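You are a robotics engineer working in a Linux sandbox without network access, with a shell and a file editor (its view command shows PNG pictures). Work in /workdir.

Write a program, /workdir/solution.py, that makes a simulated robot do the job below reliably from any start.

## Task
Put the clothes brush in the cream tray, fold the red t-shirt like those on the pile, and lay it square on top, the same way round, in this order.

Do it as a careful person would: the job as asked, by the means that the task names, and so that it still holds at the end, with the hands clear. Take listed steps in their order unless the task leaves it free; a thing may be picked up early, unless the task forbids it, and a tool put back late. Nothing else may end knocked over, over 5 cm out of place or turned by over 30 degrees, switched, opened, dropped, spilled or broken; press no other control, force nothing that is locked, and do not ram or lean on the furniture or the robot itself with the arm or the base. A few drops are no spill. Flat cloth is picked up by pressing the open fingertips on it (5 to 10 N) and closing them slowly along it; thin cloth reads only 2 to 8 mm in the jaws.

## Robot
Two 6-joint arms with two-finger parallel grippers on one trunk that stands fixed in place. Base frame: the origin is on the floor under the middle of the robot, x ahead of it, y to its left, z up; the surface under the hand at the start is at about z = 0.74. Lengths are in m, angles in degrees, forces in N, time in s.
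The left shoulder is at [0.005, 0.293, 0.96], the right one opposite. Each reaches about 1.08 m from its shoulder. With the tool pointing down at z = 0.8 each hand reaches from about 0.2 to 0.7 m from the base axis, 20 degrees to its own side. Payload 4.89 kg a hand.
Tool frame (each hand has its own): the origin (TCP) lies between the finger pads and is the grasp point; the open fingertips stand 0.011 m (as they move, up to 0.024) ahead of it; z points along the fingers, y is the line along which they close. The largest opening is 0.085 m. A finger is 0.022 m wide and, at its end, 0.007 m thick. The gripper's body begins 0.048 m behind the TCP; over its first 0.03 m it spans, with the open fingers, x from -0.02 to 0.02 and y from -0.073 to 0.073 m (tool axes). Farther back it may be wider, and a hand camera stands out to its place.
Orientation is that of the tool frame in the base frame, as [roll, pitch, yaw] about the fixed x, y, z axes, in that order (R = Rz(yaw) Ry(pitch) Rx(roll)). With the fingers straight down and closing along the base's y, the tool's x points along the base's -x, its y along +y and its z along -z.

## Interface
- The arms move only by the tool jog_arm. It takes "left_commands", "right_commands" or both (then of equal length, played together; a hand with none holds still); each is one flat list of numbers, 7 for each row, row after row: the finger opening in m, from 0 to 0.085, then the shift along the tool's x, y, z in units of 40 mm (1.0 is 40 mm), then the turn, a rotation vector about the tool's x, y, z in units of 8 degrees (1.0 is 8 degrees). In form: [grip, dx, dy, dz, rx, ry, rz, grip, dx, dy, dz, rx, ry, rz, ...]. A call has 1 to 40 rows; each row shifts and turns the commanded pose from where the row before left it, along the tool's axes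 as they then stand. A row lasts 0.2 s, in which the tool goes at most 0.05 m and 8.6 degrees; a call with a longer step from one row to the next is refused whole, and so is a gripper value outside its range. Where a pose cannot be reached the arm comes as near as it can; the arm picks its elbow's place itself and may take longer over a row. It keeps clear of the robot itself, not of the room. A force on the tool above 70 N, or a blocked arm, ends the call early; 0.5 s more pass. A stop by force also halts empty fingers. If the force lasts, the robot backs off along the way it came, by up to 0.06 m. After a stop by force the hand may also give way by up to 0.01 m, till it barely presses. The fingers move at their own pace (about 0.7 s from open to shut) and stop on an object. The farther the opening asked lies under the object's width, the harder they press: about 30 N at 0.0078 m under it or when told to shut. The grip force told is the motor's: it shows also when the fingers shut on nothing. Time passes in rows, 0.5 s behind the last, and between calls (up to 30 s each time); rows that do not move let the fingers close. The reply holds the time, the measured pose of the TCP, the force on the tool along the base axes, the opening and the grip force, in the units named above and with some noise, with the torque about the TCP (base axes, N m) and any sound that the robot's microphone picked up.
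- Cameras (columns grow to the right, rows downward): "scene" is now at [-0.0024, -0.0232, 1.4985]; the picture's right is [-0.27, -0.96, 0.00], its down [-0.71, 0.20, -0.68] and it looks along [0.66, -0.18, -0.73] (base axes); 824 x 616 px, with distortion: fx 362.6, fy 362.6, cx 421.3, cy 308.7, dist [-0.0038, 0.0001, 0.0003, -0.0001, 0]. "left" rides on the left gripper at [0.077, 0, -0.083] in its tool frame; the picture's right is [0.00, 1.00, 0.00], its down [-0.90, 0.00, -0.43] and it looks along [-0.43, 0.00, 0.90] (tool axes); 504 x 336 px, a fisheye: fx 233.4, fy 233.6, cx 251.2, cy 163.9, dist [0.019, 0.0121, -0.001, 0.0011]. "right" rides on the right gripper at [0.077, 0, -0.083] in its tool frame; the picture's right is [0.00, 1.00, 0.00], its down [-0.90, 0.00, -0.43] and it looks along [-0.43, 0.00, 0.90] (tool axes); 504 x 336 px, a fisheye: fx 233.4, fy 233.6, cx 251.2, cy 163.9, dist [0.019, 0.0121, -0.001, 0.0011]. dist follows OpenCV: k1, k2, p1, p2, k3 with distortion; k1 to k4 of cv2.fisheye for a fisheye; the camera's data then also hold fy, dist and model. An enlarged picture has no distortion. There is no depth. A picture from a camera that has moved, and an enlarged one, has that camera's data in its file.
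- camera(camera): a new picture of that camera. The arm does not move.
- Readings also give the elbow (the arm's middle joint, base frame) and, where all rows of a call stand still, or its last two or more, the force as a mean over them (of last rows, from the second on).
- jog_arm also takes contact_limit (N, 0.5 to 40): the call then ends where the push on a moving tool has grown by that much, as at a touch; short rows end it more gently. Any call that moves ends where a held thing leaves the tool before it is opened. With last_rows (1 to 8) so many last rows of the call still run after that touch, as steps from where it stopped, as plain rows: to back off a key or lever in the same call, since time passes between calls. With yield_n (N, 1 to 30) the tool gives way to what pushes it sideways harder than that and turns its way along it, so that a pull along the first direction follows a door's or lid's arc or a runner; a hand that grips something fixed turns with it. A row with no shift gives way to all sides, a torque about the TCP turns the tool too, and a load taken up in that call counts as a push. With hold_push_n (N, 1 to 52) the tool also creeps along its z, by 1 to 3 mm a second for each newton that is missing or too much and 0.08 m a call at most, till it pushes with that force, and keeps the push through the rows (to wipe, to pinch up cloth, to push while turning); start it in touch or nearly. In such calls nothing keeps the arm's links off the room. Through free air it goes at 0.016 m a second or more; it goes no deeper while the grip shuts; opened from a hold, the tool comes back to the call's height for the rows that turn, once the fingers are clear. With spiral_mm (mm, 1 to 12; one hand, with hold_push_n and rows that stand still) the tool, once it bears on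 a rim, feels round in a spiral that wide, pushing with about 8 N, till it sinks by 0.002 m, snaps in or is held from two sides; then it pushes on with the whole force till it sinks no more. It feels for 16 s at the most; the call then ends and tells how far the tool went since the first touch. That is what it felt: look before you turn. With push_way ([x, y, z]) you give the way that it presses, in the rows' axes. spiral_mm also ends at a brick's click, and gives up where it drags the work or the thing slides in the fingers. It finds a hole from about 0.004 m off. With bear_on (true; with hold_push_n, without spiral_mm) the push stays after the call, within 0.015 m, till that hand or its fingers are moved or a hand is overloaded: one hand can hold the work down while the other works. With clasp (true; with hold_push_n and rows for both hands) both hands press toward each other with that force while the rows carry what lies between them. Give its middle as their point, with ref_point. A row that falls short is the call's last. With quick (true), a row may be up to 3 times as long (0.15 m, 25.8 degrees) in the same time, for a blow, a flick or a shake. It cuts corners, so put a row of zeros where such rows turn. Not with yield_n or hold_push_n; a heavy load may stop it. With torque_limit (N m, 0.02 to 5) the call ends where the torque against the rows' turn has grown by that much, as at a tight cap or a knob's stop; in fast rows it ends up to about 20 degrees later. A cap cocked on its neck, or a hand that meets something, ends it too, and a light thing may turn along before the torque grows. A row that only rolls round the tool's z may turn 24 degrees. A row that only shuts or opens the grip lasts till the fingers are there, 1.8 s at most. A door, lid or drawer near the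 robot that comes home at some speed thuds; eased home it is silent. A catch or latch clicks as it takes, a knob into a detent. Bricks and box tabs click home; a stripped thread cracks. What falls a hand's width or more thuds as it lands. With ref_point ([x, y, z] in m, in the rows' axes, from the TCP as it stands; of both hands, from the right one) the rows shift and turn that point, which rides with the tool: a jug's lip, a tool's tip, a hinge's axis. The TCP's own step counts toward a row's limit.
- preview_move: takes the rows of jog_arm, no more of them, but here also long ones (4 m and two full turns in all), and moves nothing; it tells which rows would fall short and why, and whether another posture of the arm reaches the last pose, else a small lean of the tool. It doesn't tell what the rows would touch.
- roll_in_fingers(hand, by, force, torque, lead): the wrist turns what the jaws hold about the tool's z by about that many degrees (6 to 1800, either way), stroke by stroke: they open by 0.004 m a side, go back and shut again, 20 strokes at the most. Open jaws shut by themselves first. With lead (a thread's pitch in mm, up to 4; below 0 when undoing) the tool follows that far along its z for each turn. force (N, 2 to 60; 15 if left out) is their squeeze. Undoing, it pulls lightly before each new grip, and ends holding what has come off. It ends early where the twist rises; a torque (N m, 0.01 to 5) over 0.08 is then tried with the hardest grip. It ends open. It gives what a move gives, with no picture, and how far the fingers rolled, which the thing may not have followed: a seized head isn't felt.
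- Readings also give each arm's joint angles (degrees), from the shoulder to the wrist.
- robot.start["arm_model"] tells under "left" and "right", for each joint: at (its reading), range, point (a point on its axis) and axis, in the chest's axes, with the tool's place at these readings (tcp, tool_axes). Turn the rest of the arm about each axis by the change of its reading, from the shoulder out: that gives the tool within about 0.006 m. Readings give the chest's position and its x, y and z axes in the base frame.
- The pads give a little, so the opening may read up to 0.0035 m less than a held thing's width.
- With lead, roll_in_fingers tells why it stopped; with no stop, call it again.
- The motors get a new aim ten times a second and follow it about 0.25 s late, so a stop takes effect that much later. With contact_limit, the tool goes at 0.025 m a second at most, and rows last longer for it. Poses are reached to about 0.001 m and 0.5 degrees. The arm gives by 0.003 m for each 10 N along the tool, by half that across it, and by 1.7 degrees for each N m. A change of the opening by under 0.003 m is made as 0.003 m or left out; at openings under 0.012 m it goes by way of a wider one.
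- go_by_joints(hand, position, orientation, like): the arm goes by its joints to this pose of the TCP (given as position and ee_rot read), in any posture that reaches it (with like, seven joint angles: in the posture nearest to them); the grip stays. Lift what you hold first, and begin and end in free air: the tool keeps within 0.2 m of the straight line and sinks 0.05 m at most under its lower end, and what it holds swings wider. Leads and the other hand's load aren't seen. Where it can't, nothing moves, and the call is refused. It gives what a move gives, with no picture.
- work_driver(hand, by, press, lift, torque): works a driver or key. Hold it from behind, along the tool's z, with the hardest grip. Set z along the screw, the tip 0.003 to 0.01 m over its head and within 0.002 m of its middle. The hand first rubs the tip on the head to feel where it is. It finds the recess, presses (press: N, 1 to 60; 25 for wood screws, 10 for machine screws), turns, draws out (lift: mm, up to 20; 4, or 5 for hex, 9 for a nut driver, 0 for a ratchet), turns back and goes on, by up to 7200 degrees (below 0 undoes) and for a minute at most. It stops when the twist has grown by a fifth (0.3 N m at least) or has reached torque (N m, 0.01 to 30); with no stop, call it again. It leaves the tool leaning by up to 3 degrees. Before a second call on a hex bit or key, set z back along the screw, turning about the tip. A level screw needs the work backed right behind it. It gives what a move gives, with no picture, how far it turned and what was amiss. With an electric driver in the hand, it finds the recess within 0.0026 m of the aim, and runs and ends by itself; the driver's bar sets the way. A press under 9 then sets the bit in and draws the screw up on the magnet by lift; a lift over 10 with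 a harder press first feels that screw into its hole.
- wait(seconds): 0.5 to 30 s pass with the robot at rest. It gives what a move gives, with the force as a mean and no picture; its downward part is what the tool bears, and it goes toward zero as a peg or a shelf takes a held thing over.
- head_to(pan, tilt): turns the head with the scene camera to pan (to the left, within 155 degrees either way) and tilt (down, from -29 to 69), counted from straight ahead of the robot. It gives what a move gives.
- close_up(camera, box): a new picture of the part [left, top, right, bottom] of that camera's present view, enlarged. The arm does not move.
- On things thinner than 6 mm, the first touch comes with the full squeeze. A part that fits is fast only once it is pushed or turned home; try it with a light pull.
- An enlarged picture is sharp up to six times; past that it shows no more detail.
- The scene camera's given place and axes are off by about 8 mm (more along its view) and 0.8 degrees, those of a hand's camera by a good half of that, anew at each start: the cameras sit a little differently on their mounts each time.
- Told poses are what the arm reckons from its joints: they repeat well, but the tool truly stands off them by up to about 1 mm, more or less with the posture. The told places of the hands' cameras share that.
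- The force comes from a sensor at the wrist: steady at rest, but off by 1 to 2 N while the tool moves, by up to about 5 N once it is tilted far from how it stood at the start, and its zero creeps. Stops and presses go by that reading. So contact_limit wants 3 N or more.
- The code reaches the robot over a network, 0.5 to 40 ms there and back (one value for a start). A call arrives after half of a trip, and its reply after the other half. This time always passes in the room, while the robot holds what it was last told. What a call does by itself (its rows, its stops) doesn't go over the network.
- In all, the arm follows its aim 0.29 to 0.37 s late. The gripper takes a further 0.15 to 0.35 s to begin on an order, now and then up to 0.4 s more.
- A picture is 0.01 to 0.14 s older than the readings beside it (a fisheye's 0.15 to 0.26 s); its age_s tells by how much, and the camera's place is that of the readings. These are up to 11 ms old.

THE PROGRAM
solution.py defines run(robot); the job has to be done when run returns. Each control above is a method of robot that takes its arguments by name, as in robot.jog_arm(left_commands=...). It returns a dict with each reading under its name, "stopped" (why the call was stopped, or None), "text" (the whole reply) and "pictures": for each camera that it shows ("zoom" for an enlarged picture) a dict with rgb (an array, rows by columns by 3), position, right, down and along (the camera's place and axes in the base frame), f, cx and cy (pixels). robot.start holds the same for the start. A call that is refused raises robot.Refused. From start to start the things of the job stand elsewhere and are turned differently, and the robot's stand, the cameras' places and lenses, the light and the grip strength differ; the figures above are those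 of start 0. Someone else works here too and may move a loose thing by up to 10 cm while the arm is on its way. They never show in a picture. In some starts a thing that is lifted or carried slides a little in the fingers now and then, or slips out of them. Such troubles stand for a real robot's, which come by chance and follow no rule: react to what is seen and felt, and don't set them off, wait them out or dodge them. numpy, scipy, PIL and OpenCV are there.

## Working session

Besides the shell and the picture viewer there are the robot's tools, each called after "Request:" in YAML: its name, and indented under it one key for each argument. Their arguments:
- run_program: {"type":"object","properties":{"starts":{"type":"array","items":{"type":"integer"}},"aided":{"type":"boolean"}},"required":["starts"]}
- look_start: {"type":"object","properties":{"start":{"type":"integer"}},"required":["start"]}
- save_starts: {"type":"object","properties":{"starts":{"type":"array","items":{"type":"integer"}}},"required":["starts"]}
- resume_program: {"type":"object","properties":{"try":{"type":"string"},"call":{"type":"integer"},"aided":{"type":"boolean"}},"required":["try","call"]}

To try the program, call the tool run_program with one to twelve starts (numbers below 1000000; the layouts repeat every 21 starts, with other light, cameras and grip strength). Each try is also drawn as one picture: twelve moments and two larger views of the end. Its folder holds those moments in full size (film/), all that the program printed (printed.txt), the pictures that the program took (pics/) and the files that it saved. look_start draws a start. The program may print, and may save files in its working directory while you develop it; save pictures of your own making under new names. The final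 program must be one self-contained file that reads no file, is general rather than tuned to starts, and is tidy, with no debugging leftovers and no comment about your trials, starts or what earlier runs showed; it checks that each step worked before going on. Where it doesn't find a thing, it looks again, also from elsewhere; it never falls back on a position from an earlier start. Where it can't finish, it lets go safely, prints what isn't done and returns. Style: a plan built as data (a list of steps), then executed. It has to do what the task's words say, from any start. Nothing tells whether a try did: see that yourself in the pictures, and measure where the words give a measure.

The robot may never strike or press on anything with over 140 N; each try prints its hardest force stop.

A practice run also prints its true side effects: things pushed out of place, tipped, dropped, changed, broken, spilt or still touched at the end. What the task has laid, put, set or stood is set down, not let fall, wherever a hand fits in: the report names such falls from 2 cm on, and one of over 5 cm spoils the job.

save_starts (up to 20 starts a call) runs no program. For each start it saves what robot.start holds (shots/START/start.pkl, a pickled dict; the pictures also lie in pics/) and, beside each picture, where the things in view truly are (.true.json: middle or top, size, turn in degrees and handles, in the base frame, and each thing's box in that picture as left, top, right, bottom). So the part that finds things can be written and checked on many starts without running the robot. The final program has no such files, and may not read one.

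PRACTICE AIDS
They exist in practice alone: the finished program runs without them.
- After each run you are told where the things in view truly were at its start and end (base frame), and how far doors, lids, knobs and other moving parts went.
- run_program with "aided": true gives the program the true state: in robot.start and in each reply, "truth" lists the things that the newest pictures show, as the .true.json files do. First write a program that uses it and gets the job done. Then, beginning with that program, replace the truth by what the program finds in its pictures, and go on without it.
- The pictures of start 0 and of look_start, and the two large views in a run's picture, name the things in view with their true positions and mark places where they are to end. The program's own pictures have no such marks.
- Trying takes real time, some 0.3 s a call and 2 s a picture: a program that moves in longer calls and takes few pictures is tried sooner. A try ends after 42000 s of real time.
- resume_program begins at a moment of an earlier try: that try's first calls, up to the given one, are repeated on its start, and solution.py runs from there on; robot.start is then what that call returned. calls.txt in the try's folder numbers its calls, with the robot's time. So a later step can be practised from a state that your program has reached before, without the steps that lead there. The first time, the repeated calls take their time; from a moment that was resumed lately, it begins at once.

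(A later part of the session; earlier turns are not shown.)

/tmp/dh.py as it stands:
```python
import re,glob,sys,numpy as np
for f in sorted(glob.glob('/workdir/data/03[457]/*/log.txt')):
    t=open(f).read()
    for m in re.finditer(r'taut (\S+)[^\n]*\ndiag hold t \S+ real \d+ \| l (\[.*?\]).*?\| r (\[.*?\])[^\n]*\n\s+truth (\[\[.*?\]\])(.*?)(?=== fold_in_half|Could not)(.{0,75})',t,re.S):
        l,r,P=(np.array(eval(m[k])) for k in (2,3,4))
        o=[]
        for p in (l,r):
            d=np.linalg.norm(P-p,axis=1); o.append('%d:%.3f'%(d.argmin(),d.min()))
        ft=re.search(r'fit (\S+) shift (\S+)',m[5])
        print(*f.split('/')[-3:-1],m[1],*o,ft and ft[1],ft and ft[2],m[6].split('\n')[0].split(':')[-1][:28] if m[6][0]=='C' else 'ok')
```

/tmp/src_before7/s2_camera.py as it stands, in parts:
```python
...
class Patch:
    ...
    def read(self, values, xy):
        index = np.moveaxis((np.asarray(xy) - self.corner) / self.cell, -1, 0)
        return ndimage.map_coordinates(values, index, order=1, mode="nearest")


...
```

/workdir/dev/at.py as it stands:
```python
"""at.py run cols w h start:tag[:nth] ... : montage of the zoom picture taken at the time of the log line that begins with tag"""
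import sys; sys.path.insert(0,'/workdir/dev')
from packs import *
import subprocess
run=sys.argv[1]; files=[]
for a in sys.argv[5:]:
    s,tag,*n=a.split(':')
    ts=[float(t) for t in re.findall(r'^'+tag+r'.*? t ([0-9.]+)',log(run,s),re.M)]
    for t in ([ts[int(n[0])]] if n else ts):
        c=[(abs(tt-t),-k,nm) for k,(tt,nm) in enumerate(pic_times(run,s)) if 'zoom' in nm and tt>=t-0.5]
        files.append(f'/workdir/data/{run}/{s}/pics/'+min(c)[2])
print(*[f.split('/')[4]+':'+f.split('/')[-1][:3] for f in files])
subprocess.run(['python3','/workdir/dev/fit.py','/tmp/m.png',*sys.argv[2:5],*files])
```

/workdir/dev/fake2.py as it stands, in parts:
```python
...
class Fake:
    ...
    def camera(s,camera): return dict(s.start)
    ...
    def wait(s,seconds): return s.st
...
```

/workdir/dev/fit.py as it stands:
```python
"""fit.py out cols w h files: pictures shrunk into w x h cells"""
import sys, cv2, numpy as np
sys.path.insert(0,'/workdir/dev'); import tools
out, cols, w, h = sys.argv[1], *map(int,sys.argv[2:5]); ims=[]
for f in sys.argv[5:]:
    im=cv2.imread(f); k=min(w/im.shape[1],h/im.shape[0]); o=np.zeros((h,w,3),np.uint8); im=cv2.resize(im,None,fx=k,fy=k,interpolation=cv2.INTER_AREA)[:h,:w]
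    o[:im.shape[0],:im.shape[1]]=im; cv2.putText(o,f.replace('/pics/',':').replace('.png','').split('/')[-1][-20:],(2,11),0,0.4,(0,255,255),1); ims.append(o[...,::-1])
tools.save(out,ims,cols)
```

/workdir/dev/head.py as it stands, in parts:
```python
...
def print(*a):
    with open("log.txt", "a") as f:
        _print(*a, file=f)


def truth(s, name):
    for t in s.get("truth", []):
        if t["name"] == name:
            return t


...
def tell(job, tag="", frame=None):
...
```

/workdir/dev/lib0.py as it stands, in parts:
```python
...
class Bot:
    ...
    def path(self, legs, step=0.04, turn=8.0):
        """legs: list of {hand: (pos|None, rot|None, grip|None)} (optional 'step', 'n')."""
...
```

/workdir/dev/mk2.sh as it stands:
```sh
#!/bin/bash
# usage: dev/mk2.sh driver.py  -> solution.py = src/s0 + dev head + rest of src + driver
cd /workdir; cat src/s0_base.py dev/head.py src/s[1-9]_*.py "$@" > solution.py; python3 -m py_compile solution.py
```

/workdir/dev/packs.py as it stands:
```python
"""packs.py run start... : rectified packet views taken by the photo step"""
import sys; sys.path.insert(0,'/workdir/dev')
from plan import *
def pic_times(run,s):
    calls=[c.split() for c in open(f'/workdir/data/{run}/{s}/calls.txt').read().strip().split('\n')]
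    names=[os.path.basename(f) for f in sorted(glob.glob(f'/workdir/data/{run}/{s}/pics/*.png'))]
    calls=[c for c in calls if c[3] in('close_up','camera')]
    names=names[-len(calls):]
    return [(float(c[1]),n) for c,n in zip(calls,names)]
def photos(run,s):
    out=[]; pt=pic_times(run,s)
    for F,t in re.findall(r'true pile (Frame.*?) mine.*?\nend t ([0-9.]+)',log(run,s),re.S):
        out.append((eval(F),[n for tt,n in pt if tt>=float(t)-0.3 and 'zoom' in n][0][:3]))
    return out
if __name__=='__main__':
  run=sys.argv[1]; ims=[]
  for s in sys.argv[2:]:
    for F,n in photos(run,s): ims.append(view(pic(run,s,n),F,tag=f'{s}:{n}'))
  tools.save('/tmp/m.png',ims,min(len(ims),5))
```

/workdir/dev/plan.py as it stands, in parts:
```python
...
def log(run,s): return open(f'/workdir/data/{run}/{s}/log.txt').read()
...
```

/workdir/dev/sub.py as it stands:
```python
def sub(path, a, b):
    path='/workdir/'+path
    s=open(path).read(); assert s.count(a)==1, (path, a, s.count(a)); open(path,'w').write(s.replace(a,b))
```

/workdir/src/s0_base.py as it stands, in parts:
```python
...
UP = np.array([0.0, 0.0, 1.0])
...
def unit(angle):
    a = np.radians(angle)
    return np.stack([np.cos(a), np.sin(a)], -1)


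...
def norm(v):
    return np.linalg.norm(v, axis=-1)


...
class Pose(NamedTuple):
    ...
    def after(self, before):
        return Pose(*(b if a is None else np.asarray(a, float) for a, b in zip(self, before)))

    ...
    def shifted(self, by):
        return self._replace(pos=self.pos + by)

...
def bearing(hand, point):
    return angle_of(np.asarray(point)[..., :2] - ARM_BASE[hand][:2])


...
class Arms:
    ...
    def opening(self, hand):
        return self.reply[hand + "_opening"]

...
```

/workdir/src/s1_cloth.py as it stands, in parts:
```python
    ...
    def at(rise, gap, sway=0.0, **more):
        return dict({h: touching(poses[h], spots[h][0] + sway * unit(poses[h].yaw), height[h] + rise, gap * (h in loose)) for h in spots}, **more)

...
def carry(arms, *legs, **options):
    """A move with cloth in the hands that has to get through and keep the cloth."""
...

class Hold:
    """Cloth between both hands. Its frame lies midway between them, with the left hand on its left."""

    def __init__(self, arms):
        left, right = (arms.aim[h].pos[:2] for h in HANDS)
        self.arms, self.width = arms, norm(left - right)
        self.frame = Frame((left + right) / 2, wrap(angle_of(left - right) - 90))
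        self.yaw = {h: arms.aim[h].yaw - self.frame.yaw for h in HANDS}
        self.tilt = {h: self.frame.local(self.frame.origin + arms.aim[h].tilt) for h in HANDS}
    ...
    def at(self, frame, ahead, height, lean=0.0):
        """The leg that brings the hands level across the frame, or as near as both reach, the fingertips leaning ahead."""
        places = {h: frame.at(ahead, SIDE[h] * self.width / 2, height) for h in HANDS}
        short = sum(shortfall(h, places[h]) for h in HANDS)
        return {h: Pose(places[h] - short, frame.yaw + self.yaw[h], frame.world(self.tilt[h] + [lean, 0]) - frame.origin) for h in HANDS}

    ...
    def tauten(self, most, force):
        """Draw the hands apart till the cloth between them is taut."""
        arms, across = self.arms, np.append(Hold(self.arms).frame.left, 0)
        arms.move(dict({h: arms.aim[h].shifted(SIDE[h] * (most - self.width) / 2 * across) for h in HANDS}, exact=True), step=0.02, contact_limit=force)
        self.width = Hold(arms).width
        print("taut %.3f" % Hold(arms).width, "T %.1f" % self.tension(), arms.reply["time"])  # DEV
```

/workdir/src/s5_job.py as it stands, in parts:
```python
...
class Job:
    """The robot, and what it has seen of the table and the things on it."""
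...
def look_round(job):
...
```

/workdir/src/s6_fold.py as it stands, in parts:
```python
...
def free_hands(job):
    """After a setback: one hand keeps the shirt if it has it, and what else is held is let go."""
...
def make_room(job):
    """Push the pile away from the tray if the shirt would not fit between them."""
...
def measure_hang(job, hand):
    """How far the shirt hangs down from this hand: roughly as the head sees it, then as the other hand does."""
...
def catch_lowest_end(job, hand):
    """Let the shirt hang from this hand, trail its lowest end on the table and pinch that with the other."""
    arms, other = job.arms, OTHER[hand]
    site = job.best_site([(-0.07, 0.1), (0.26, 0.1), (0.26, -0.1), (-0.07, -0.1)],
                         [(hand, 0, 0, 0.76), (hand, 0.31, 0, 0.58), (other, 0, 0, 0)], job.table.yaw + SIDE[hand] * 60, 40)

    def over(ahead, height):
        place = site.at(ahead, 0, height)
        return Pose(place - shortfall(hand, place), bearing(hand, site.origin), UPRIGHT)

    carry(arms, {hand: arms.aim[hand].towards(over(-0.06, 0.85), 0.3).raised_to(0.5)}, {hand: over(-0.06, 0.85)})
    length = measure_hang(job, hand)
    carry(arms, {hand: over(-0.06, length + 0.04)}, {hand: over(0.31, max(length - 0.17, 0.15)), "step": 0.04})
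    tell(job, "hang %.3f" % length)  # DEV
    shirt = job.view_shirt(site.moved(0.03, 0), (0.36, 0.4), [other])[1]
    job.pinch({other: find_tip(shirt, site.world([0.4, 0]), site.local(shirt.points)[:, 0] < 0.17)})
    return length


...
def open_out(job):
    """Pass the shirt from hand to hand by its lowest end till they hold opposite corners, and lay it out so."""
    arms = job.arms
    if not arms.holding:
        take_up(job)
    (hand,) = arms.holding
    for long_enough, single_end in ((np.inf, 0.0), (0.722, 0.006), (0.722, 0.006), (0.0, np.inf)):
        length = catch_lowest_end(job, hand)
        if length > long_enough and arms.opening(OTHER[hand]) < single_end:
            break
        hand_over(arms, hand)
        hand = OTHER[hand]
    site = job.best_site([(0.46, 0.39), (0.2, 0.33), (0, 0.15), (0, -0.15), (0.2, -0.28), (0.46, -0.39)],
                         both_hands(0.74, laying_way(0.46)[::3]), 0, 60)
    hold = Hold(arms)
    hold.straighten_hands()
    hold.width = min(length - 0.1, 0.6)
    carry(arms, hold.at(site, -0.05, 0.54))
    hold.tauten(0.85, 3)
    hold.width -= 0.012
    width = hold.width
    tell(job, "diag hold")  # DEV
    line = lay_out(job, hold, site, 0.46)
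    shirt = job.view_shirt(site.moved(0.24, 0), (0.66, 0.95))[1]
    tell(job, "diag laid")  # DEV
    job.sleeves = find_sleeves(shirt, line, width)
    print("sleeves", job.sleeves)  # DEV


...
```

View /tmp/m.png

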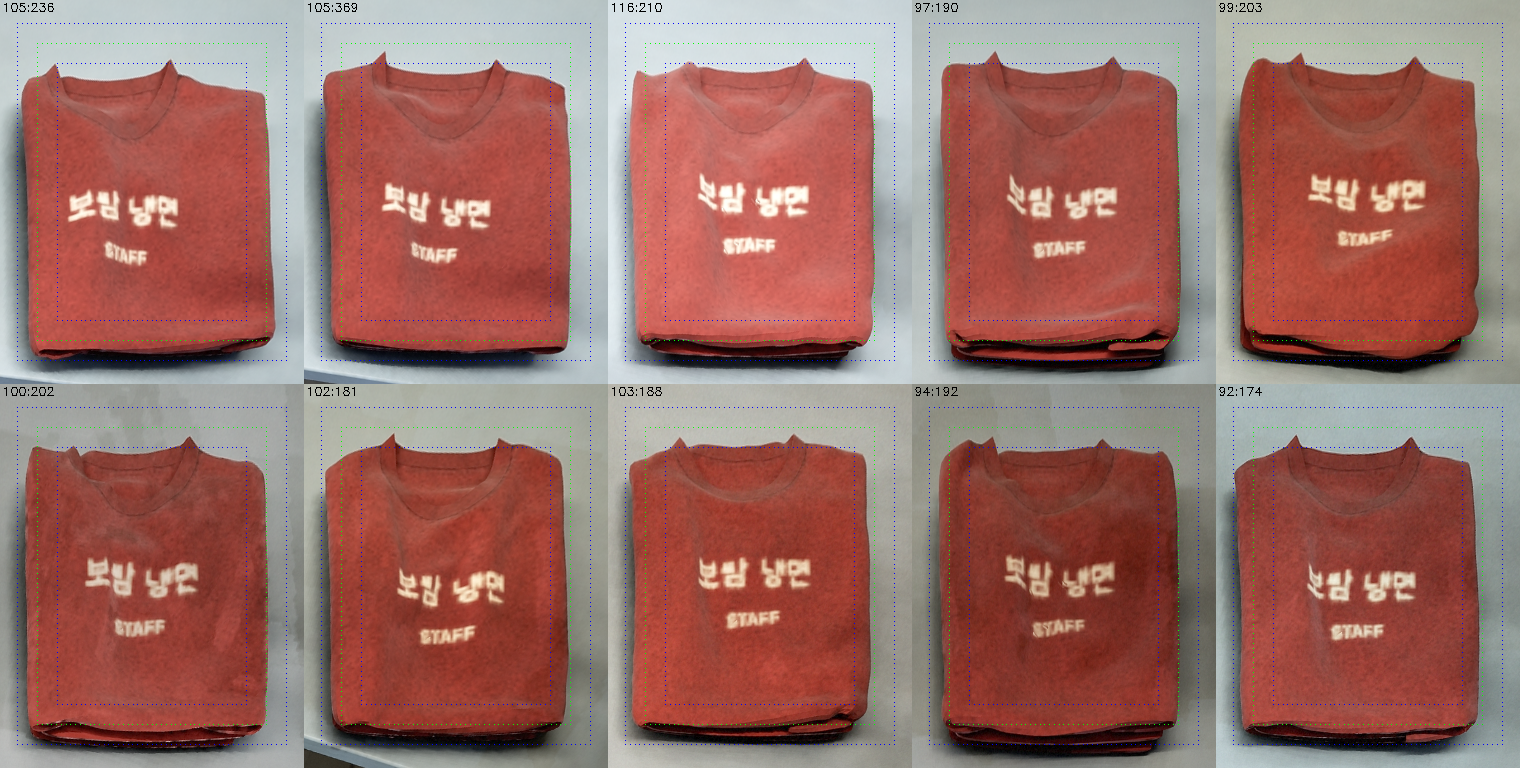

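```bash
cd /workdir && sed -i 's/03\[457\]/038/' /tmp/dh.py && python3 /tmp/dh.py | sed 's/0\././g' | grep " 97 \| 101 \| 112 \| 133 \| 99 "; python3 dev/at.py 038 3 500 340 97:diag.laid:1 97:diag.laid:2 97:diag.laid:3 101:diag.laid 97:flat.laid:1 99:diag.laid
```

```text
038 101 .735 3:.178 1:.032 .022 -.083  the left hand has lost the 
038 101 .730 0:.023 2:.017 None None  the shirt does not lie open
038 101 .747 0:.033 2:.017 None None  the shirt does not lie open
038 101 .732 0:.037 2:.021 None None  the shirt does not lie open
038 112 .774 3:.029 1:.028 .026 -.074  a move with the shirt was c
038 112 .729 4:.094 1:.025 .030 -.066  a sleeve lies under other c
038 133 .735 3:.133 1:.047 .020 -.068 ok
038 133 .763 3:.035 1:.025 .023 -.093  the cloth lies too near the
038 133 .740 3:.027 1:.022 .022 -.038  a move with the shirt was c
038 97 .764 3:.022 1:.025 .020 -.059 ok
038 97 .661 0:.044 2:.033 .024 -.081  a sleeve lies under other c
038 97 .606 0:.041 4:.041 .046 -.141  the shirt does not lie flat
038 97 .688 0:.030 4:.016 .050 -.137  a sleeve lies under other c
038 99 .677 3:.031 2:.027 .031 -.082 ok
97:274 97:352 97:441 101:116 101:169 101:245 101:293 97:367 99:132
```

View /tmp/m.png

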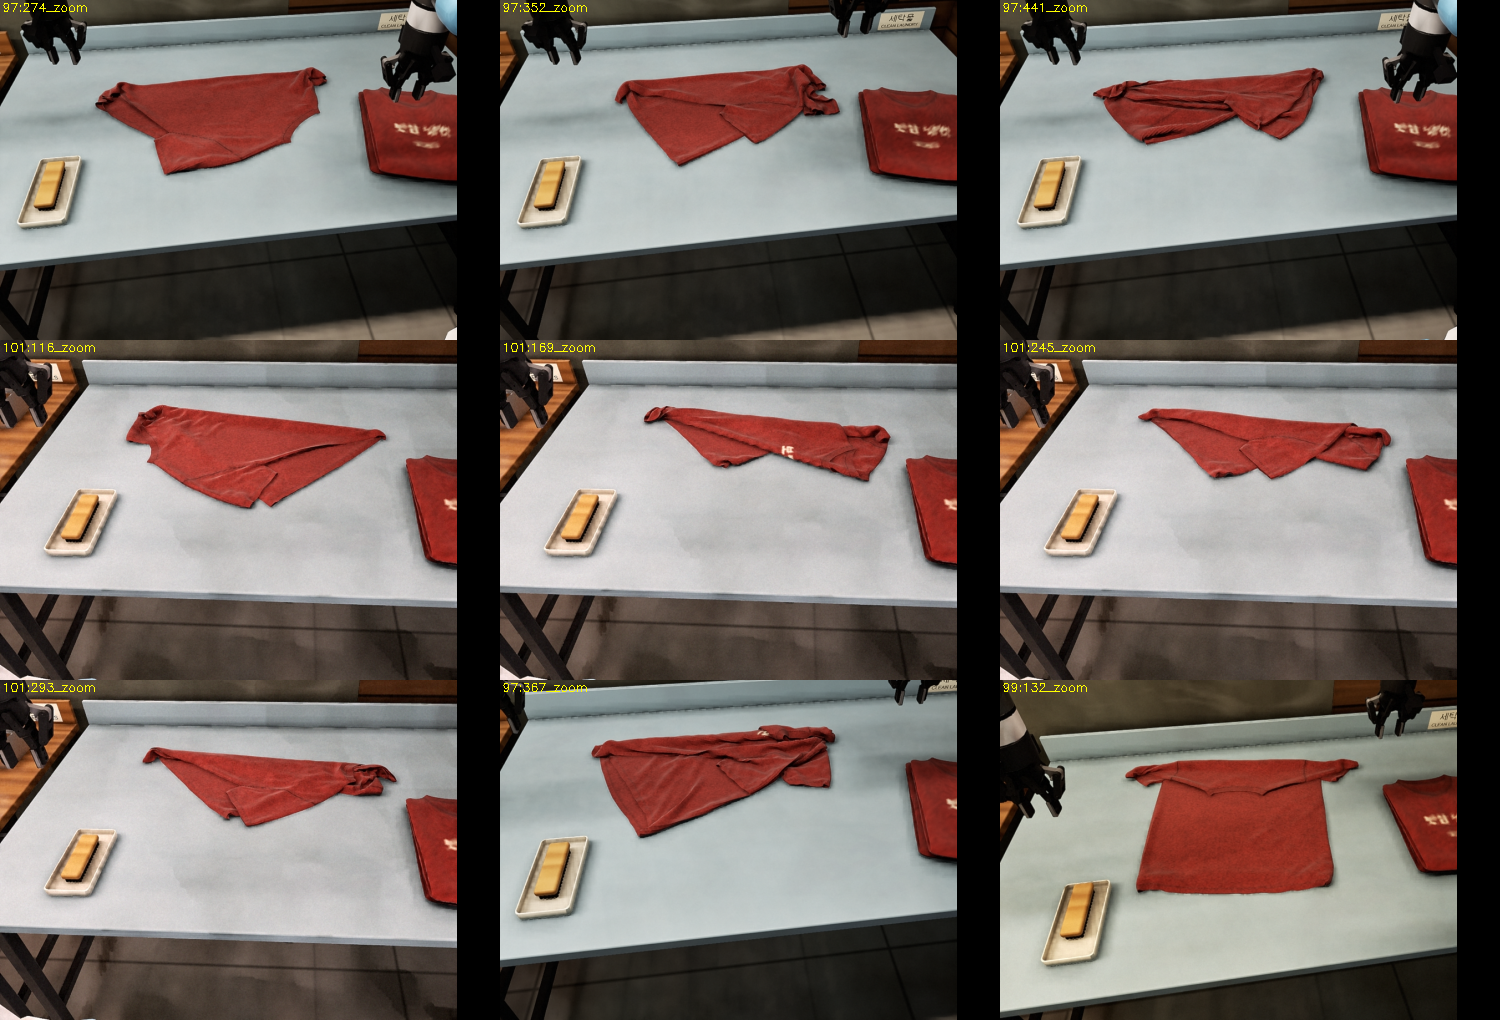

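```bash
cd /workdir && cat > dev/hangs.py <<'E'
import re,glob,sys,numpy as np
for a in sys.argv[1:]:
    t=open(f'/workdir/data/{a}/log.txt').read(); print(a,end=': ')
    for m in re.finditer(r'(hang \S+|diag hold|sleeve hold) t (\S+) real \d+ \| l (\[.*?\]).*? o(\S+) .*?\| r (\[.*?\])[^\n]*\n\s+truth (\[\[.*?\]\])',t):
        l,r,P=(np.array(eval(m[k])) for k in (3,5,6))
        if m[1][0]!='h': print(m[1][0].upper(),end='\n   ' if m[1][0]=='d' else ' '); continue
        h='L' if float(m[4])<.02 else 'R'
        d=np.linalg.norm(P-(l if h=='L' else r),axis=1)
        print(h+m[1][7:9],'('+' '.join('%d'%round(100*x) for x in d)+')',end=' ')
    print()
E
python3 dev/hangs.py 038/97 038/101 037/87 037/85 038/105 038/99 038/100 038/92
```

```text
038/97: R48 (33 23 34 46 35) L76 (55 67 59 2 36) D
   S R58 (47 44 27 43 23) L70 (4 44 61 50 57) R67 (59 50 3 52 26) L66 (4 44 61 46 53) D
   R65 (60 52 29 44 7) L70 (3 41 60 51 58) R62 (57 46 5 41 4) L58 (4 39 53 44 54) D
   S R68 (57 57 28 30 5) L63 (13 3 51 49 61) R68 (58 58 30 33 3) L66 (4 24 51 51 60) D
   
038/101: R49 (34 24 35 46 39) L70 (55 60 55 12 24) R75 (46 3 57 66 63) D
   S R76 (65 58 4 62 34) L72 (2 41 63 54 59) D
   R70 (59 56 27 46 8) L66 (2 20 54 49 56) R66 (63 56 24 43 6) L73 (3 44 63 54 60) D
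   R70 (63 54 21 51 17) L74 (4 43 63 51 59) D
   
037/87: R52 (37 24 34 48 39) L64 (50 60 50 11 25) R64 (31 6 47 55 51) L69 (53 59 61 3 37) D
   S R61 (47 18 12 53 36) L73 (55 64 60 3 37) D
   R73 (63 53 5 59 35) L73 (4 45 66 54 61) R72 (62 53 4 53 16) D
   R61 (56 54 44 30 8) L59 (4 21 53 46 56) R66 (55 56 34 27 4) L72 (42 2 54 64 60) D
   
037/85: R49 (33 21 34 46 36) L70 (54 60 52 11 25) R63 (27 7 45 57 53) L72 (54 61 60 2 34) D
   R62 (22 24 54 56 53) L65 (50 55 49 17 16) R74 (42 4 56 62 62) D
   S R63 (57 45 12 51 31) L73 (3 43 67 53 59) D
   S 
038/105: R53 (35 23 37 42 44) L68 (53 61 52 11 23) R67 (27 4 51 61 57) L72 (52 66 58 3 36) D
   S R48 (37 21 24 40 25) L58 (26 45 54 2 37) R76 (66 55 3 61 38) D
   S 
038/99: R50 (35 24 35 48 37) L67 (54 60 53 13 25) R68 (33 11 54 62 57) L68 (51 59 61 3 35) D
   S 
038/100: R46 (31 26 34 46 42) L73 (56 64 56 18 22) R69 (38 5 52 62 56) L72 (53 66 58 3 35) D
   S 
038/92: R48 (33 23 34 46 36) L76 (56 68 60 3 38) D
   S 
```

```bash
cd /workdir && cat > /tmp/hp.py <<'E'
import sys; sys.path.insert(0,'/workdir/dev')
from packs import *
import subprocess
run,s=sys.argv[1:3]; pt=pic_times(run,s); files=[]
ts=[float(t) for t in re.findall(r'^hang .*? t ([0-9.]+)',log(run,s),re.M)]
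for k in map(int,sys.argv[3:]):
    files.append([n for tt,n in pt if 'zoom' in n and tt>=ts[k]-.3][0])
print(files)
subprocess.run(['python3','/workdir/dev/fit.py','/tmp/m.png','4','380','330',*[f'/workdir/data/{run}/{s}/pics/'+f for f in files]])
E
python3 /tmp/hp.py 038 97 2 3 5 7 9 11 12 13; grep -n "^hang\|^diag hold\|Could" data/038/97/log.txt | cut -c1-30 | tr '\n' ' '; echo; grep -n "^hang\|^diag hold\|Could" data/038/101/log.txt | cut -c1-36 | tr '\n' ' '
```

```text
['220_zoom.png', '233_zoom.png', '262_zoom.png', '308_zoom.png', '338_zoom.png', '402_zoom.png', '415_zoom.png', '430_zoom.png']
49:hang 0.484 t 92.4 real 737  55:hang 0.760 t 116.3 real 145 62:diag hold t 134.8 real 1905 120:Could not get the shirt sq 138:hang 0.584 t 312.6 real 52 144:hang 0.704 t 335.2 real 57 150:hang 0.672 t 359.7 real 62 157:hang 0.664 t 385.8 real 69 163:diag hold t 401.5 real 727 168:Could not open the shirt o 176:hang 0.652 t 442.3 real 77 182:hang 0.704 t 467.0 real 80 188:hang 0.620 t 492.4 real 86 194:hang 0.580 t 517.6 real 92 200:diag hold t 535.6 real 972 218:Could not lay the shirt fl 226:hang 0.680 t 615.4 real 10 232:hang 0.636 t 639.9 real 11 238:hang 0.688 t 663.6 real 11 244:hang 0.668 t 688.3 real 12 250:diag hold t 703.5 real 122 255:Could not open the shirt o 
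39:hang 0.496 t 81.6 real 767 | l [0 45:hang 0.708 t 105.4 real 1493 | l  51:hang 0.756 t 128.7 real 2088 | l  58:diag hold t 146.0 real 2533 | l [ 72:Could not lay the shirt flat: the 78:hang 0.760 t 206.6 real 3808 | l  84:hang 0.728 t 230.8 real 4378 | l  90:diag hold t 247.0 real 4880 | l [ 94:Could not open the shirt out: the 104:hang 0.700 t 291.9 real 5693 | l 110:hang 0.660 t 319.5 real 6259 | l 116:hang 0.668 t 343.7 real 6896 | l 122:hang 0.736 t 367.3 real 7345 | l 128:diag hold t 385.0 real 7632 | l  132:Could not open the shirt out: th 142:hang 0.708 t 431.0 real 8258 | l 148:hang 0.748 t 454.5 real 8696 | l 154:diag hold t 471.0 real 9031 | l  158:Could not open the shirt out: th 
```

View /tmp/m.png

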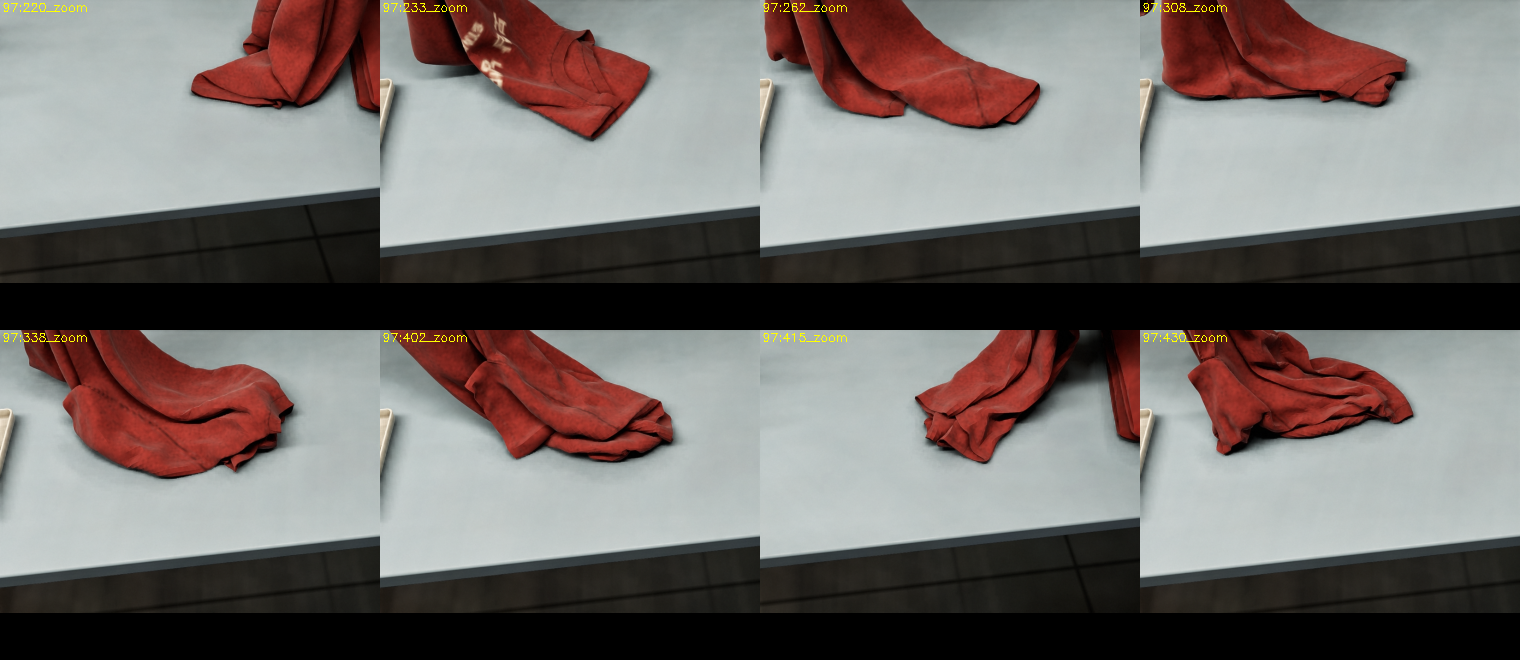

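```bash
cd /workdir
cat > /tmp/ed.py <<'E'
import sys; sys.path.insert(0,'/workdir/dev')
from sub import sub
sub('src/s1_cloth.py','''class Hold:''','''def shake(arms, stroke, rhythm):
    """Shake the cloth in the hands, so that folds which cling fall out."""
    legs = [dict({h: arms.aim[h].shifted(share * stroke) for h in arms.holding}, exact=True) for share in (*rhythm, 0)]
    carry(arms, *legs, step=0.145, quick=True)


class Hold:''')
sub('src/s6_fold.py','''    length = measure_hang(job, hand)
''','''    shake_one(job, hand)  # DEV
    length = measure_hang(job, hand)
''')
sub('src/s6_fold.py','''    width = hold.width
    tell(job, "diag hold")''','''    shake_two(job, hold, site)  # DEV
    width = hold.width
    tell(job, "diag hold")''')
E
python3 /tmp/ed.py; cat > dev/e26.py <<'E'


import random


def pts(job):
    t = truth(job.arms.robot.camera(camera="scene"), "red t-shirt")
    return np.array(t["own_corners"] + [t["neck"]]) if t else np.zeros((5, 3))


def try_shake(job, name, stroke, rhythm):
    t0 = _time.time()
    try:
        shake(job.arms, stroke, rhythm)
    except Setback as e:
        print("SHAKEFAIL", name, e)
        if "lost" in str(e):
            raise
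    job.arms.reply = job.arms.robot.wait(seconds=0.8)
    return _time.time() - t0


def shake_one(job, hand):
    arms = job.arms
    side = np.append(0.07 * unit(bearing(hand, arms.aim[hand].pos) + 90), 0)
    kinds = [("A", side, [1, 1, -1, -1] * 3), ("B", side, [1, -1] * 5), ("C", -0.14 * UP, [1, 0] * 4)]
    random.shuffle(kinds)
    out = ["0", (100 * (arms.aim[hand].pos[2] - pts(job)[:, 2])).round().astype(int)]
    for name, stroke, rhythm in kinds:
        try_shake(job, name, stroke, rhythm)
        out += [name, (100 * (arms.aim[hand].pos[2] - pts(job)[:, 2])).round().astype(int)]
    print("SH1", hand[0], *out, arms.opening(hand))


def shake_two(job, hold, site):
    arms = job.arms
    out = ["0", "%.3f" % hold.width, (100 * (arms.aim["left"].pos[2] - pts(job)[:, 2])).round().astype(int)]
    hold.width -= 0.06
    carry(arms, hold.at(site, 0.05, 0.54))
    kinds = [("D", np.append(0.07 * site.ahead, 0), [1, 1, -1, -1] * 3), ("E", 0.14 * UP, [1, 0] * 4)]
    random.shuffle(kinds)
    for name, stroke, rhythm in kinds:
        try_shake(job, name, stroke, rhythm)
        out += [name, (100 * (arms.aim["left"].pos[2] - pts(job)[:, 2])).round().astype(int)]
    carry(arms, hold.at(site, -0.05, 0.54))
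    hold.tauten(0.85, 3)
    hold.width -= 0.012
    print("SH2", *out, "T", "%.3f" % hold.width, (100 * (arms.aim["left"].pos[2] - pts(job)[:, 2])).round().astype(int))


def run(robot):
    job = Job(robot)
    random.seed(int(robot.start["pictures"]["scene"]["rgb"].sum()))
    look_round(job)
    make_room(job)
    while job.arms.reply["time"] < 235:
        print("== open_out", job.arms.reply["time"])
        try:
            open_out(job)
            print("== fold_in_half")
        except (Setback, robot.Refused) as e:
            print("Could not:", e)
            free_hands(job)
E
sh dev/mk2.sh dev/e26.py; python3 dev/sites.py 3 2>&1 | cut -c1-200; grep "SH\|!!" /tmp/log3.txt | cut -c1-150
```

```text
3 t 213 push right -0.168 -0.000 0.0 30.0 cost 4|site 0|hang|site 6|hang|site 20|!!{'reach': 8}|diag|diag|site 23|sleeve|flat|site 43|half|halved|push right 0.288 -0.012 0.0 15.0 cost 19|side|turn|ov-
SH1 r 0 [84 84 84 84 83] B [84 84 84 84 83] A [84 84 84 84 83] C [84 84 84 84 83] 0.005
SH1 l 0 [83 83 83 83 83] C [83 83 83 83 83] A [83 83 83 83 83] B [83 83 83 83 83] 0.005
   !! reach left [0.59 0.24 1.42] None
   !! reach left [0.59 0.24 1.42] None
   !! reach left [0.59 0.24 1.42] None
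   !! reach left [0.59 0.24 1.42] None
   !! reach right [ 0.59 -0.44  1.42] (array([-16.556,  27.503,   6.484,  33.987,  90.   , -16.556]), 0.8156945453275158)
   !! reach right [ 0.59 -0.44  1.42] (array([-16.556,  27.503,   6.484,  33.987,  90.   , -16.556]), 0.8156945453275158)
   !! reach right [ 0.59 -0.44  1.42] (array([-16.556,  27.503,   6.484,  33.987,  90.   , -16.556]), 0.8156945453275158)
   !! reach right [ 0.59 -0.44  1.42] (array([-16.556,  27.503,   6.484,  33.987,  90.   , -16.556]), 0.8156945453275158)
SH2 0 0.738 [54 54 54 54 53] D [54 54 54 54 53] E [54 54 54 54 53] T 0.738 [54 54 54 54 53]
```

```bash
cd /workdir && sed -i 's/carry(arms, hold.at(site, 0.05, 0.54))/carry(arms, hold.at(site, 0.08, 0.64))/; s/("D", np.append(0.07 \* site.ahead, 0), \[1, 1, -1, -1\] \* 3), ("E", 0.14 \* UP/("D", np.append(-0.14 * site.ahead, 0), [1, 1, 0, 0] * 3), ("E", -0.14 * UP/' dev/e26.py; sh dev/mk2.sh dev/e26.py; python3 dev/sites.py 3 1 17 13 0 2>&1 | grep -o '!![^|]*' ; echo done
```

```text
done
```

Request:
run_program:
  starts: [85,87,97,101,105,99,100,82]
  aided: true

```text
start 85: the program ran to its end; ended at 266 s after 163 calls; force stops 0; side effects: none; picture: runs/039_start85/film.png
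truly, at the start (base frame, m): clothes brush middle [0.723, -0.331, 0.794], turned -80.0 degrees; staff tray top [0.69, 0.476, 0.744], turned -93.0 degrees; red t-shirt middle [0.809, 0.129, 0.781], its own corners (two of the hem, then the upper outer ends) [[0.68, 0.189, 0.742], [0.812, 0.147, 0.741], [0.714, 0.063, 0.743], [0.75, 0.215, 0.741]], the middle of its top edge [0.948, 0.102, 0.749], 13% lying open; folded red t-shirt middle [0.763, -0.399, 0.769], turned -91.0 degrees; folded red t-shirt middle [0.78, -0.406, 0.749], turned -94.0 degrees
truly, at the end (base frame, m): clothes brush middle [0.723, -0.331, 0.794], turned -80.0 degrees; staff tray top [0.69, 0.476, 0.744], turned -93.0 degrees; red t-shirt middle [0.939, 0.09, 0.747], its own corners (two of the hem, then the upper outer ends) [[0.805, 0.001, 0.759], [1.068, -0.316, 0.75], [0.62, -0.034, 0.744], [1.047, 0.404, 0.773]], the middle of its top edge [0.802, 0.306, 0.742], 61% lying open; folded red t-shirt middle [0.763, -0.399, 0.769], turned -91.0 degrees; folded red t-shirt middle [0.78, -0.406, 0.749], turned -94.0 degrees; cream tray middle [0.69, 0.476, 0.751], turned -93.0 degrees

start 87: the program ran to its end; ended at 350 s after 214 calls; force stops 0; side effects: staff pile was pushed out of place; picture: runs/039_start87/film.png
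truly, at the start (base frame, m): clothes brush middle [0.614, -0.428, 0.794], turned -87.0 degrees; staff tray top [0.578, 0.265, 0.744], turned -92.0 degrees; red t-shirt middle [0.72, -0.159, 0.781], its own corners (two of the hem, then the upper outer ends) [[0.579, -0.14, 0.742], [0.717, -0.141, 0.741], [0.649, -0.25, 0.743], [0.638, -0.094, 0.741]], the middle of its top edge [0.86, -0.144, 0.749], 13% lying open; folded red t-shirt middle [0.646, -0.5, 0.769], turned -98.0 degrees; folded red t-shirt middle [0.661, -0.514, 0.749], turned -100.0 degrees; cream tray middle [0.578, 0.265, 0.751], turned -92.0 degrees
truly, at the end (base frame, m): clothes brush middle [0.592, -0.593, 0.794], turned -89.0 degrees; staff tray top [0.578, 0.265, 0.744], turned -92.0 degrees; red t-shirt middle [0.905, -0.128, 0.746], its own corners (two of the hem, then the upper outer ends) [[0.767, -0.196, 0.741], [1.027, -0.419, 0.759], [0.609, -0.291, 0.743], [1.011, 0.236, 0.752]], the middle of its top edge [0.731, 0.066, 0.742], 62% lying open; cream tray middle [0.578, 0.265, 0.751], turned -92.0 degrees; folded red t-shirt middle [0.622, -0.666, 0.769], turned -99.0 degrees

start 97: the program ran to its end; ended at 353 s after 209 calls; force stops 0; side effects: staff pile was pushed out of place; picture: runs/039_start97/film.png
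truly, at the start (base frame, m): clothes brush middle [0.743, -0.393, 0.794], turned -95.0 degrees; staff tray top [0.651, 0.353, 0.744], turned -91.0 degrees; red t-shirt middle [0.703, -0.018, 0.781], its own corners (two of the hem, then the upper outer ends) [[0.576, 0.047, 0.742], [0.706, 0.001, 0.741], [0.606, -0.08, 0.743], [0.647, 0.071, 0.741]], the middle of its top edge [0.84, -0.049, 0.749], 13% lying open; cream tray middle [0.651, 0.353, 0.751], turned -91.0 degrees
truly, at the end (base frame, m): clothes brush middle [0.665, -0.457, 0.794], turned -107.0 degrees; staff tray top [0.651, 0.353, 0.744], turned -91.0 degrees; red t-shirt middle [0.884, -0.041, 0.747], its own corners (two of the hem, then the upper outer ends) [[0.733, -0.102, 0.746], [1.021, -0.412, 0.759], [0.59, -0.204, 0.742], [0.991, 0.25, 0.759]], the middle of its top edge [0.724, 0.151, 0.742], 57% lying open; folded red t-shirt middle [0.669, -0.536, 0.769], turned -118.0 degrees; folded red t-shirt middle [0.684, -0.537, 0.749], turned -119.0 degrees; cream tray middle [0.651, 0.353, 0.751], turned -91.0 degrees

start 101: the program ran to its end; ended at 359 s after 215 calls; force stops 0; side effects: staff pile was pushed out of place; picture: runs/039_start101/film.png
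truly, at the start (base frame, m): clothes brush middle [0.733, -0.137, 0.794], turned -75.0 degrees; staff tray top [0.608, 0.577, 0.744], turned -83.0 degrees; red t-shirt middle [0.825, 0.163, 0.781], its own corners (two of the hem, then the upper outer ends) [[0.682, 0.158, 0.742], [0.819, 0.181, 0.741], [0.77, 0.061, 0.743], [0.733, 0.214, 0.741]], the middle of its top edge [0.96, 0.202, 0.749], 13% lying open; cream tray middle [0.608, 0.577, 0.751], turned -83.0 degrees; folded red t-shirt middle [0.779, -0.2, 0.769], turned -85.0 degrees; folded red t-shirt middle [0.797, -0.209, 0.749], turned -88.0 degrees
truly, at the end (base frame, m): clothes brush middle [0.742, -0.262, 0.794], turned -74.0 degrees; staff tray top [0.608, 0.577, 0.744], turned -83.0 degrees; red t-shirt middle [0.919, 0.266, 0.748], its own corners (two of the hem, then the upper outer ends) [[0.703, 0.102, 0.745], [1.028, -0.132, 0.75], [0.683, 0.204, 0.741], [0.929, 0.574, 0.741]], the middle of its top edge [0.884, 0.513, 0.742], 54% lying open; folded red t-shirt middle [0.789, -0.324, 0.769], turned -85.0 degrees; folded red t-shirt middle [0.807, -0.332, 0.749], turned -87.0 degrees; cream tray middle [0.608, 0.577, 0.751], turned -83.0 degrees

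start 105: the program ran to its end; ended at 415 s after 250 calls; force stops 0; side effects: staff pile was pushed out of place; picture: runs/039_start105/film.png
truly, at the start (base frame, m): clothes brush middle [0.693, -0.649, 0.794], turned -73.0 degrees; staff tray top [0.581, 0.167, 0.744], turned -88.0 degrees; red t-shirt middle [0.716, -0.3, 0.781], its own corners (two of the hem, then the upper outer ends) [[0.573, -0.295, 0.742], [0.711, -0.282, 0.741], [0.653, -0.398, 0.743], [0.628, -0.243, 0.741]], the middle of its top edge [0.853, -0.272, 0.749], 13% lying open; cream tray middle [0.581, 0.167, 0.751], turned -88.0 degrees
truly, at the end (base frame, m): clothes brush middle [0.662, -0.673, 0.794], turned -76.0 degrees; staff tray top [0.581, 0.167, 0.744], turned -88.0 degrees; red t-shirt middle [0.926, -0.166, 0.748], its own corners (two of the hem, then the upper outer ends) [[0.713, -0.351, 0.742], [1.031, -0.545, 0.747], [0.716, -0.197, 0.746], [0.83, 0.12, 0.756]], the middle of its top edge [0.931, 0.108, 0.756], 53% lying open; cream tray middle [0.581, 0.167, 0.751], turned -88.0 degrees

start 99: the program ran to its end; ended at 277 s after 168 calls; force stops 0; side effects: staff pile was pushed out of place; picture: runs/039_start99/film.png
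truly, at the start (base frame, m): clothes brush middle [0.709, -0.317, 0.794], turned -74.0 degrees; staff tray top [0.512, 0.415, 0.744], turned -85.0 degrees; red t-shirt middle [0.605, 0.022, 0.781], its own corners (two of the hem, then the upper outer ends) [[0.462, 0.005, 0.742], [0.597, 0.039, 0.741], [0.558, -0.084, 0.743], [0.509, 0.065, 0.741]], the middle of its top edge [0.736, 0.072, 0.749], 13% lying open; folded red t-shirt middle [0.755, -0.38, 0.769], turned -85.0 degrees; folded red t-shirt middle [0.773, -0.386, 0.749], turned -88.0 degrees; cream tray middle [0.512, 0.415, 0.751], turned -85.0 degrees
truly, at the end (base frame, m): clothes brush middle [0.715, -0.416, 0.794], turned -76.0 degrees; staff tray top [0.512, 0.415, 0.744], turned -85.0 degrees; red t-shirt middle [0.888, 0.08, 0.747], its own corners (two of the hem, then the upper outer ends) [[0.72, 0.027, 0.746], [0.985, -0.252, 0.746], [0.592, -0.068, 0.744], [0.982, 0.406, 0.761]], the middle of its top edge [0.747, 0.283, 0.742], 57% lying open; cream tray middle [0.512, 0.415, 0.751], turned -85.0 degrees; folded red t-shirt middle [0.76, -0.48, 0.769], turned -86.0 degrees; folded red t-shirt middle [0.778, -0.483, 0.749], turned -88.0 degrees

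start 100: the program ran to its end; ended at 279 s after 166 calls; force stops 0; side effects: staff pile was pushed out of place; picture: runs/039_start100/film.png
truly, at the start (base frame, m): clothes brush middle [0.748, -0.393, 0.794], turned -77.0 degrees; staff tray top [0.592, 0.309, 0.744], turned -84.0 degrees; red t-shirt middle [0.714, -0.145, 0.781], its own corners (two of the hem, then the upper outer ends) [[0.589, -0.075, 0.742], [0.718, -0.127, 0.741], [0.615, -0.204, 0.743], [0.662, -0.054, 0.741]], the middle of its top edge [0.85, -0.181, 0.749], 13% lying open; folded red t-shirt middle [0.791, -0.458, 0.769], turned -87.0 degrees; folded red t-shirt middle [0.809, -0.469, 0.749], turned -90.0 degrees; cream tray middle [0.592, 0.309, 0.751], turned -84.0 degrees
truly, at the end (base frame, m): clothes brush middle [0.75, -0.534, 0.794], turned -78.0 degrees; staff tray top [0.592, 0.309, 0.744], turned -84.0 degrees; red t-shirt middle [0.932, -0.056, 0.748], its own corners (two of the hem, then the upper outer ends) [[0.715, -0.097, 0.747], [1.034, -0.39, 0.742], [0.688, -0.246, 0.746], [1.021, 0.291, 0.775]], the middle of its top edge [0.798, 0.122, 0.742], 51% lying open; folded red t-shirt middle [0.791, -0.6, 0.769], turned -89.0 degrees; cream tray middle [0.592, 0.309, 0.751], turned -84.0 degrees; folded red t-shirt middle [0.809, -0.604, 0.749], turned -91.0 degrees

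start 82: the program ran to its end; ended at 364 s after 223 calls; force stops 0; side effects: staff pile was pushed out of place; picture: runs/039_start82/film.png
truly, at the start (base frame, m): clothes brush middle [0.57, -0.381, 0.794], turned -82.0 degrees; staff tray top [0.502, 0.41, 0.744], turned -94.0 degrees; red t-shirt middle [0.559, 0.029, 0.781], its own corners (two of the hem, then the upper outer ends) [[0.417, 0.024, 0.742], [0.553, 0.047, 0.741], [0.505, -0.073, 0.743], [0.467, 0.08, 0.741]], the middle of its top edge [0.694, 0.069, 0.749], 13% lying open; folded red t-shirt middle [0.608, -0.449, 0.769], turned -93.0 degrees; cream tray middle [0.502, 0.41, 0.751], turned -94.0 degrees; folded red t-shirt middle [0.625, -0.458, 0.749], turned -95.0 degrees
truly, at the end (base frame, m): clothes brush middle [0.564, -0.44, 0.794], turned -83.0 degrees; staff tray top [0.502, 0.41, 0.744], turned -94.0 degrees; red t-shirt middle [0.882, 0.008, 0.745], its own corners (two of the hem, then the upper outer ends) [[0.972, -0.394, 0.751], [0.761, -0.084, 0.746], [0.977, 0.36, 0.763], [0.575, -0.139, 0.742]], the middle of its top edge [0.714, 0.218, 0.742], 65% lying open; folded red t-shirt middle [0.6, -0.51, 0.769], turned -94.0 degrees; folded red t-shirt middle [0.618, -0.514, 0.749], turned -96.0 degrees; cream tray middle [0.502, 0.41, 0.751], turned -94.0 degrees
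```

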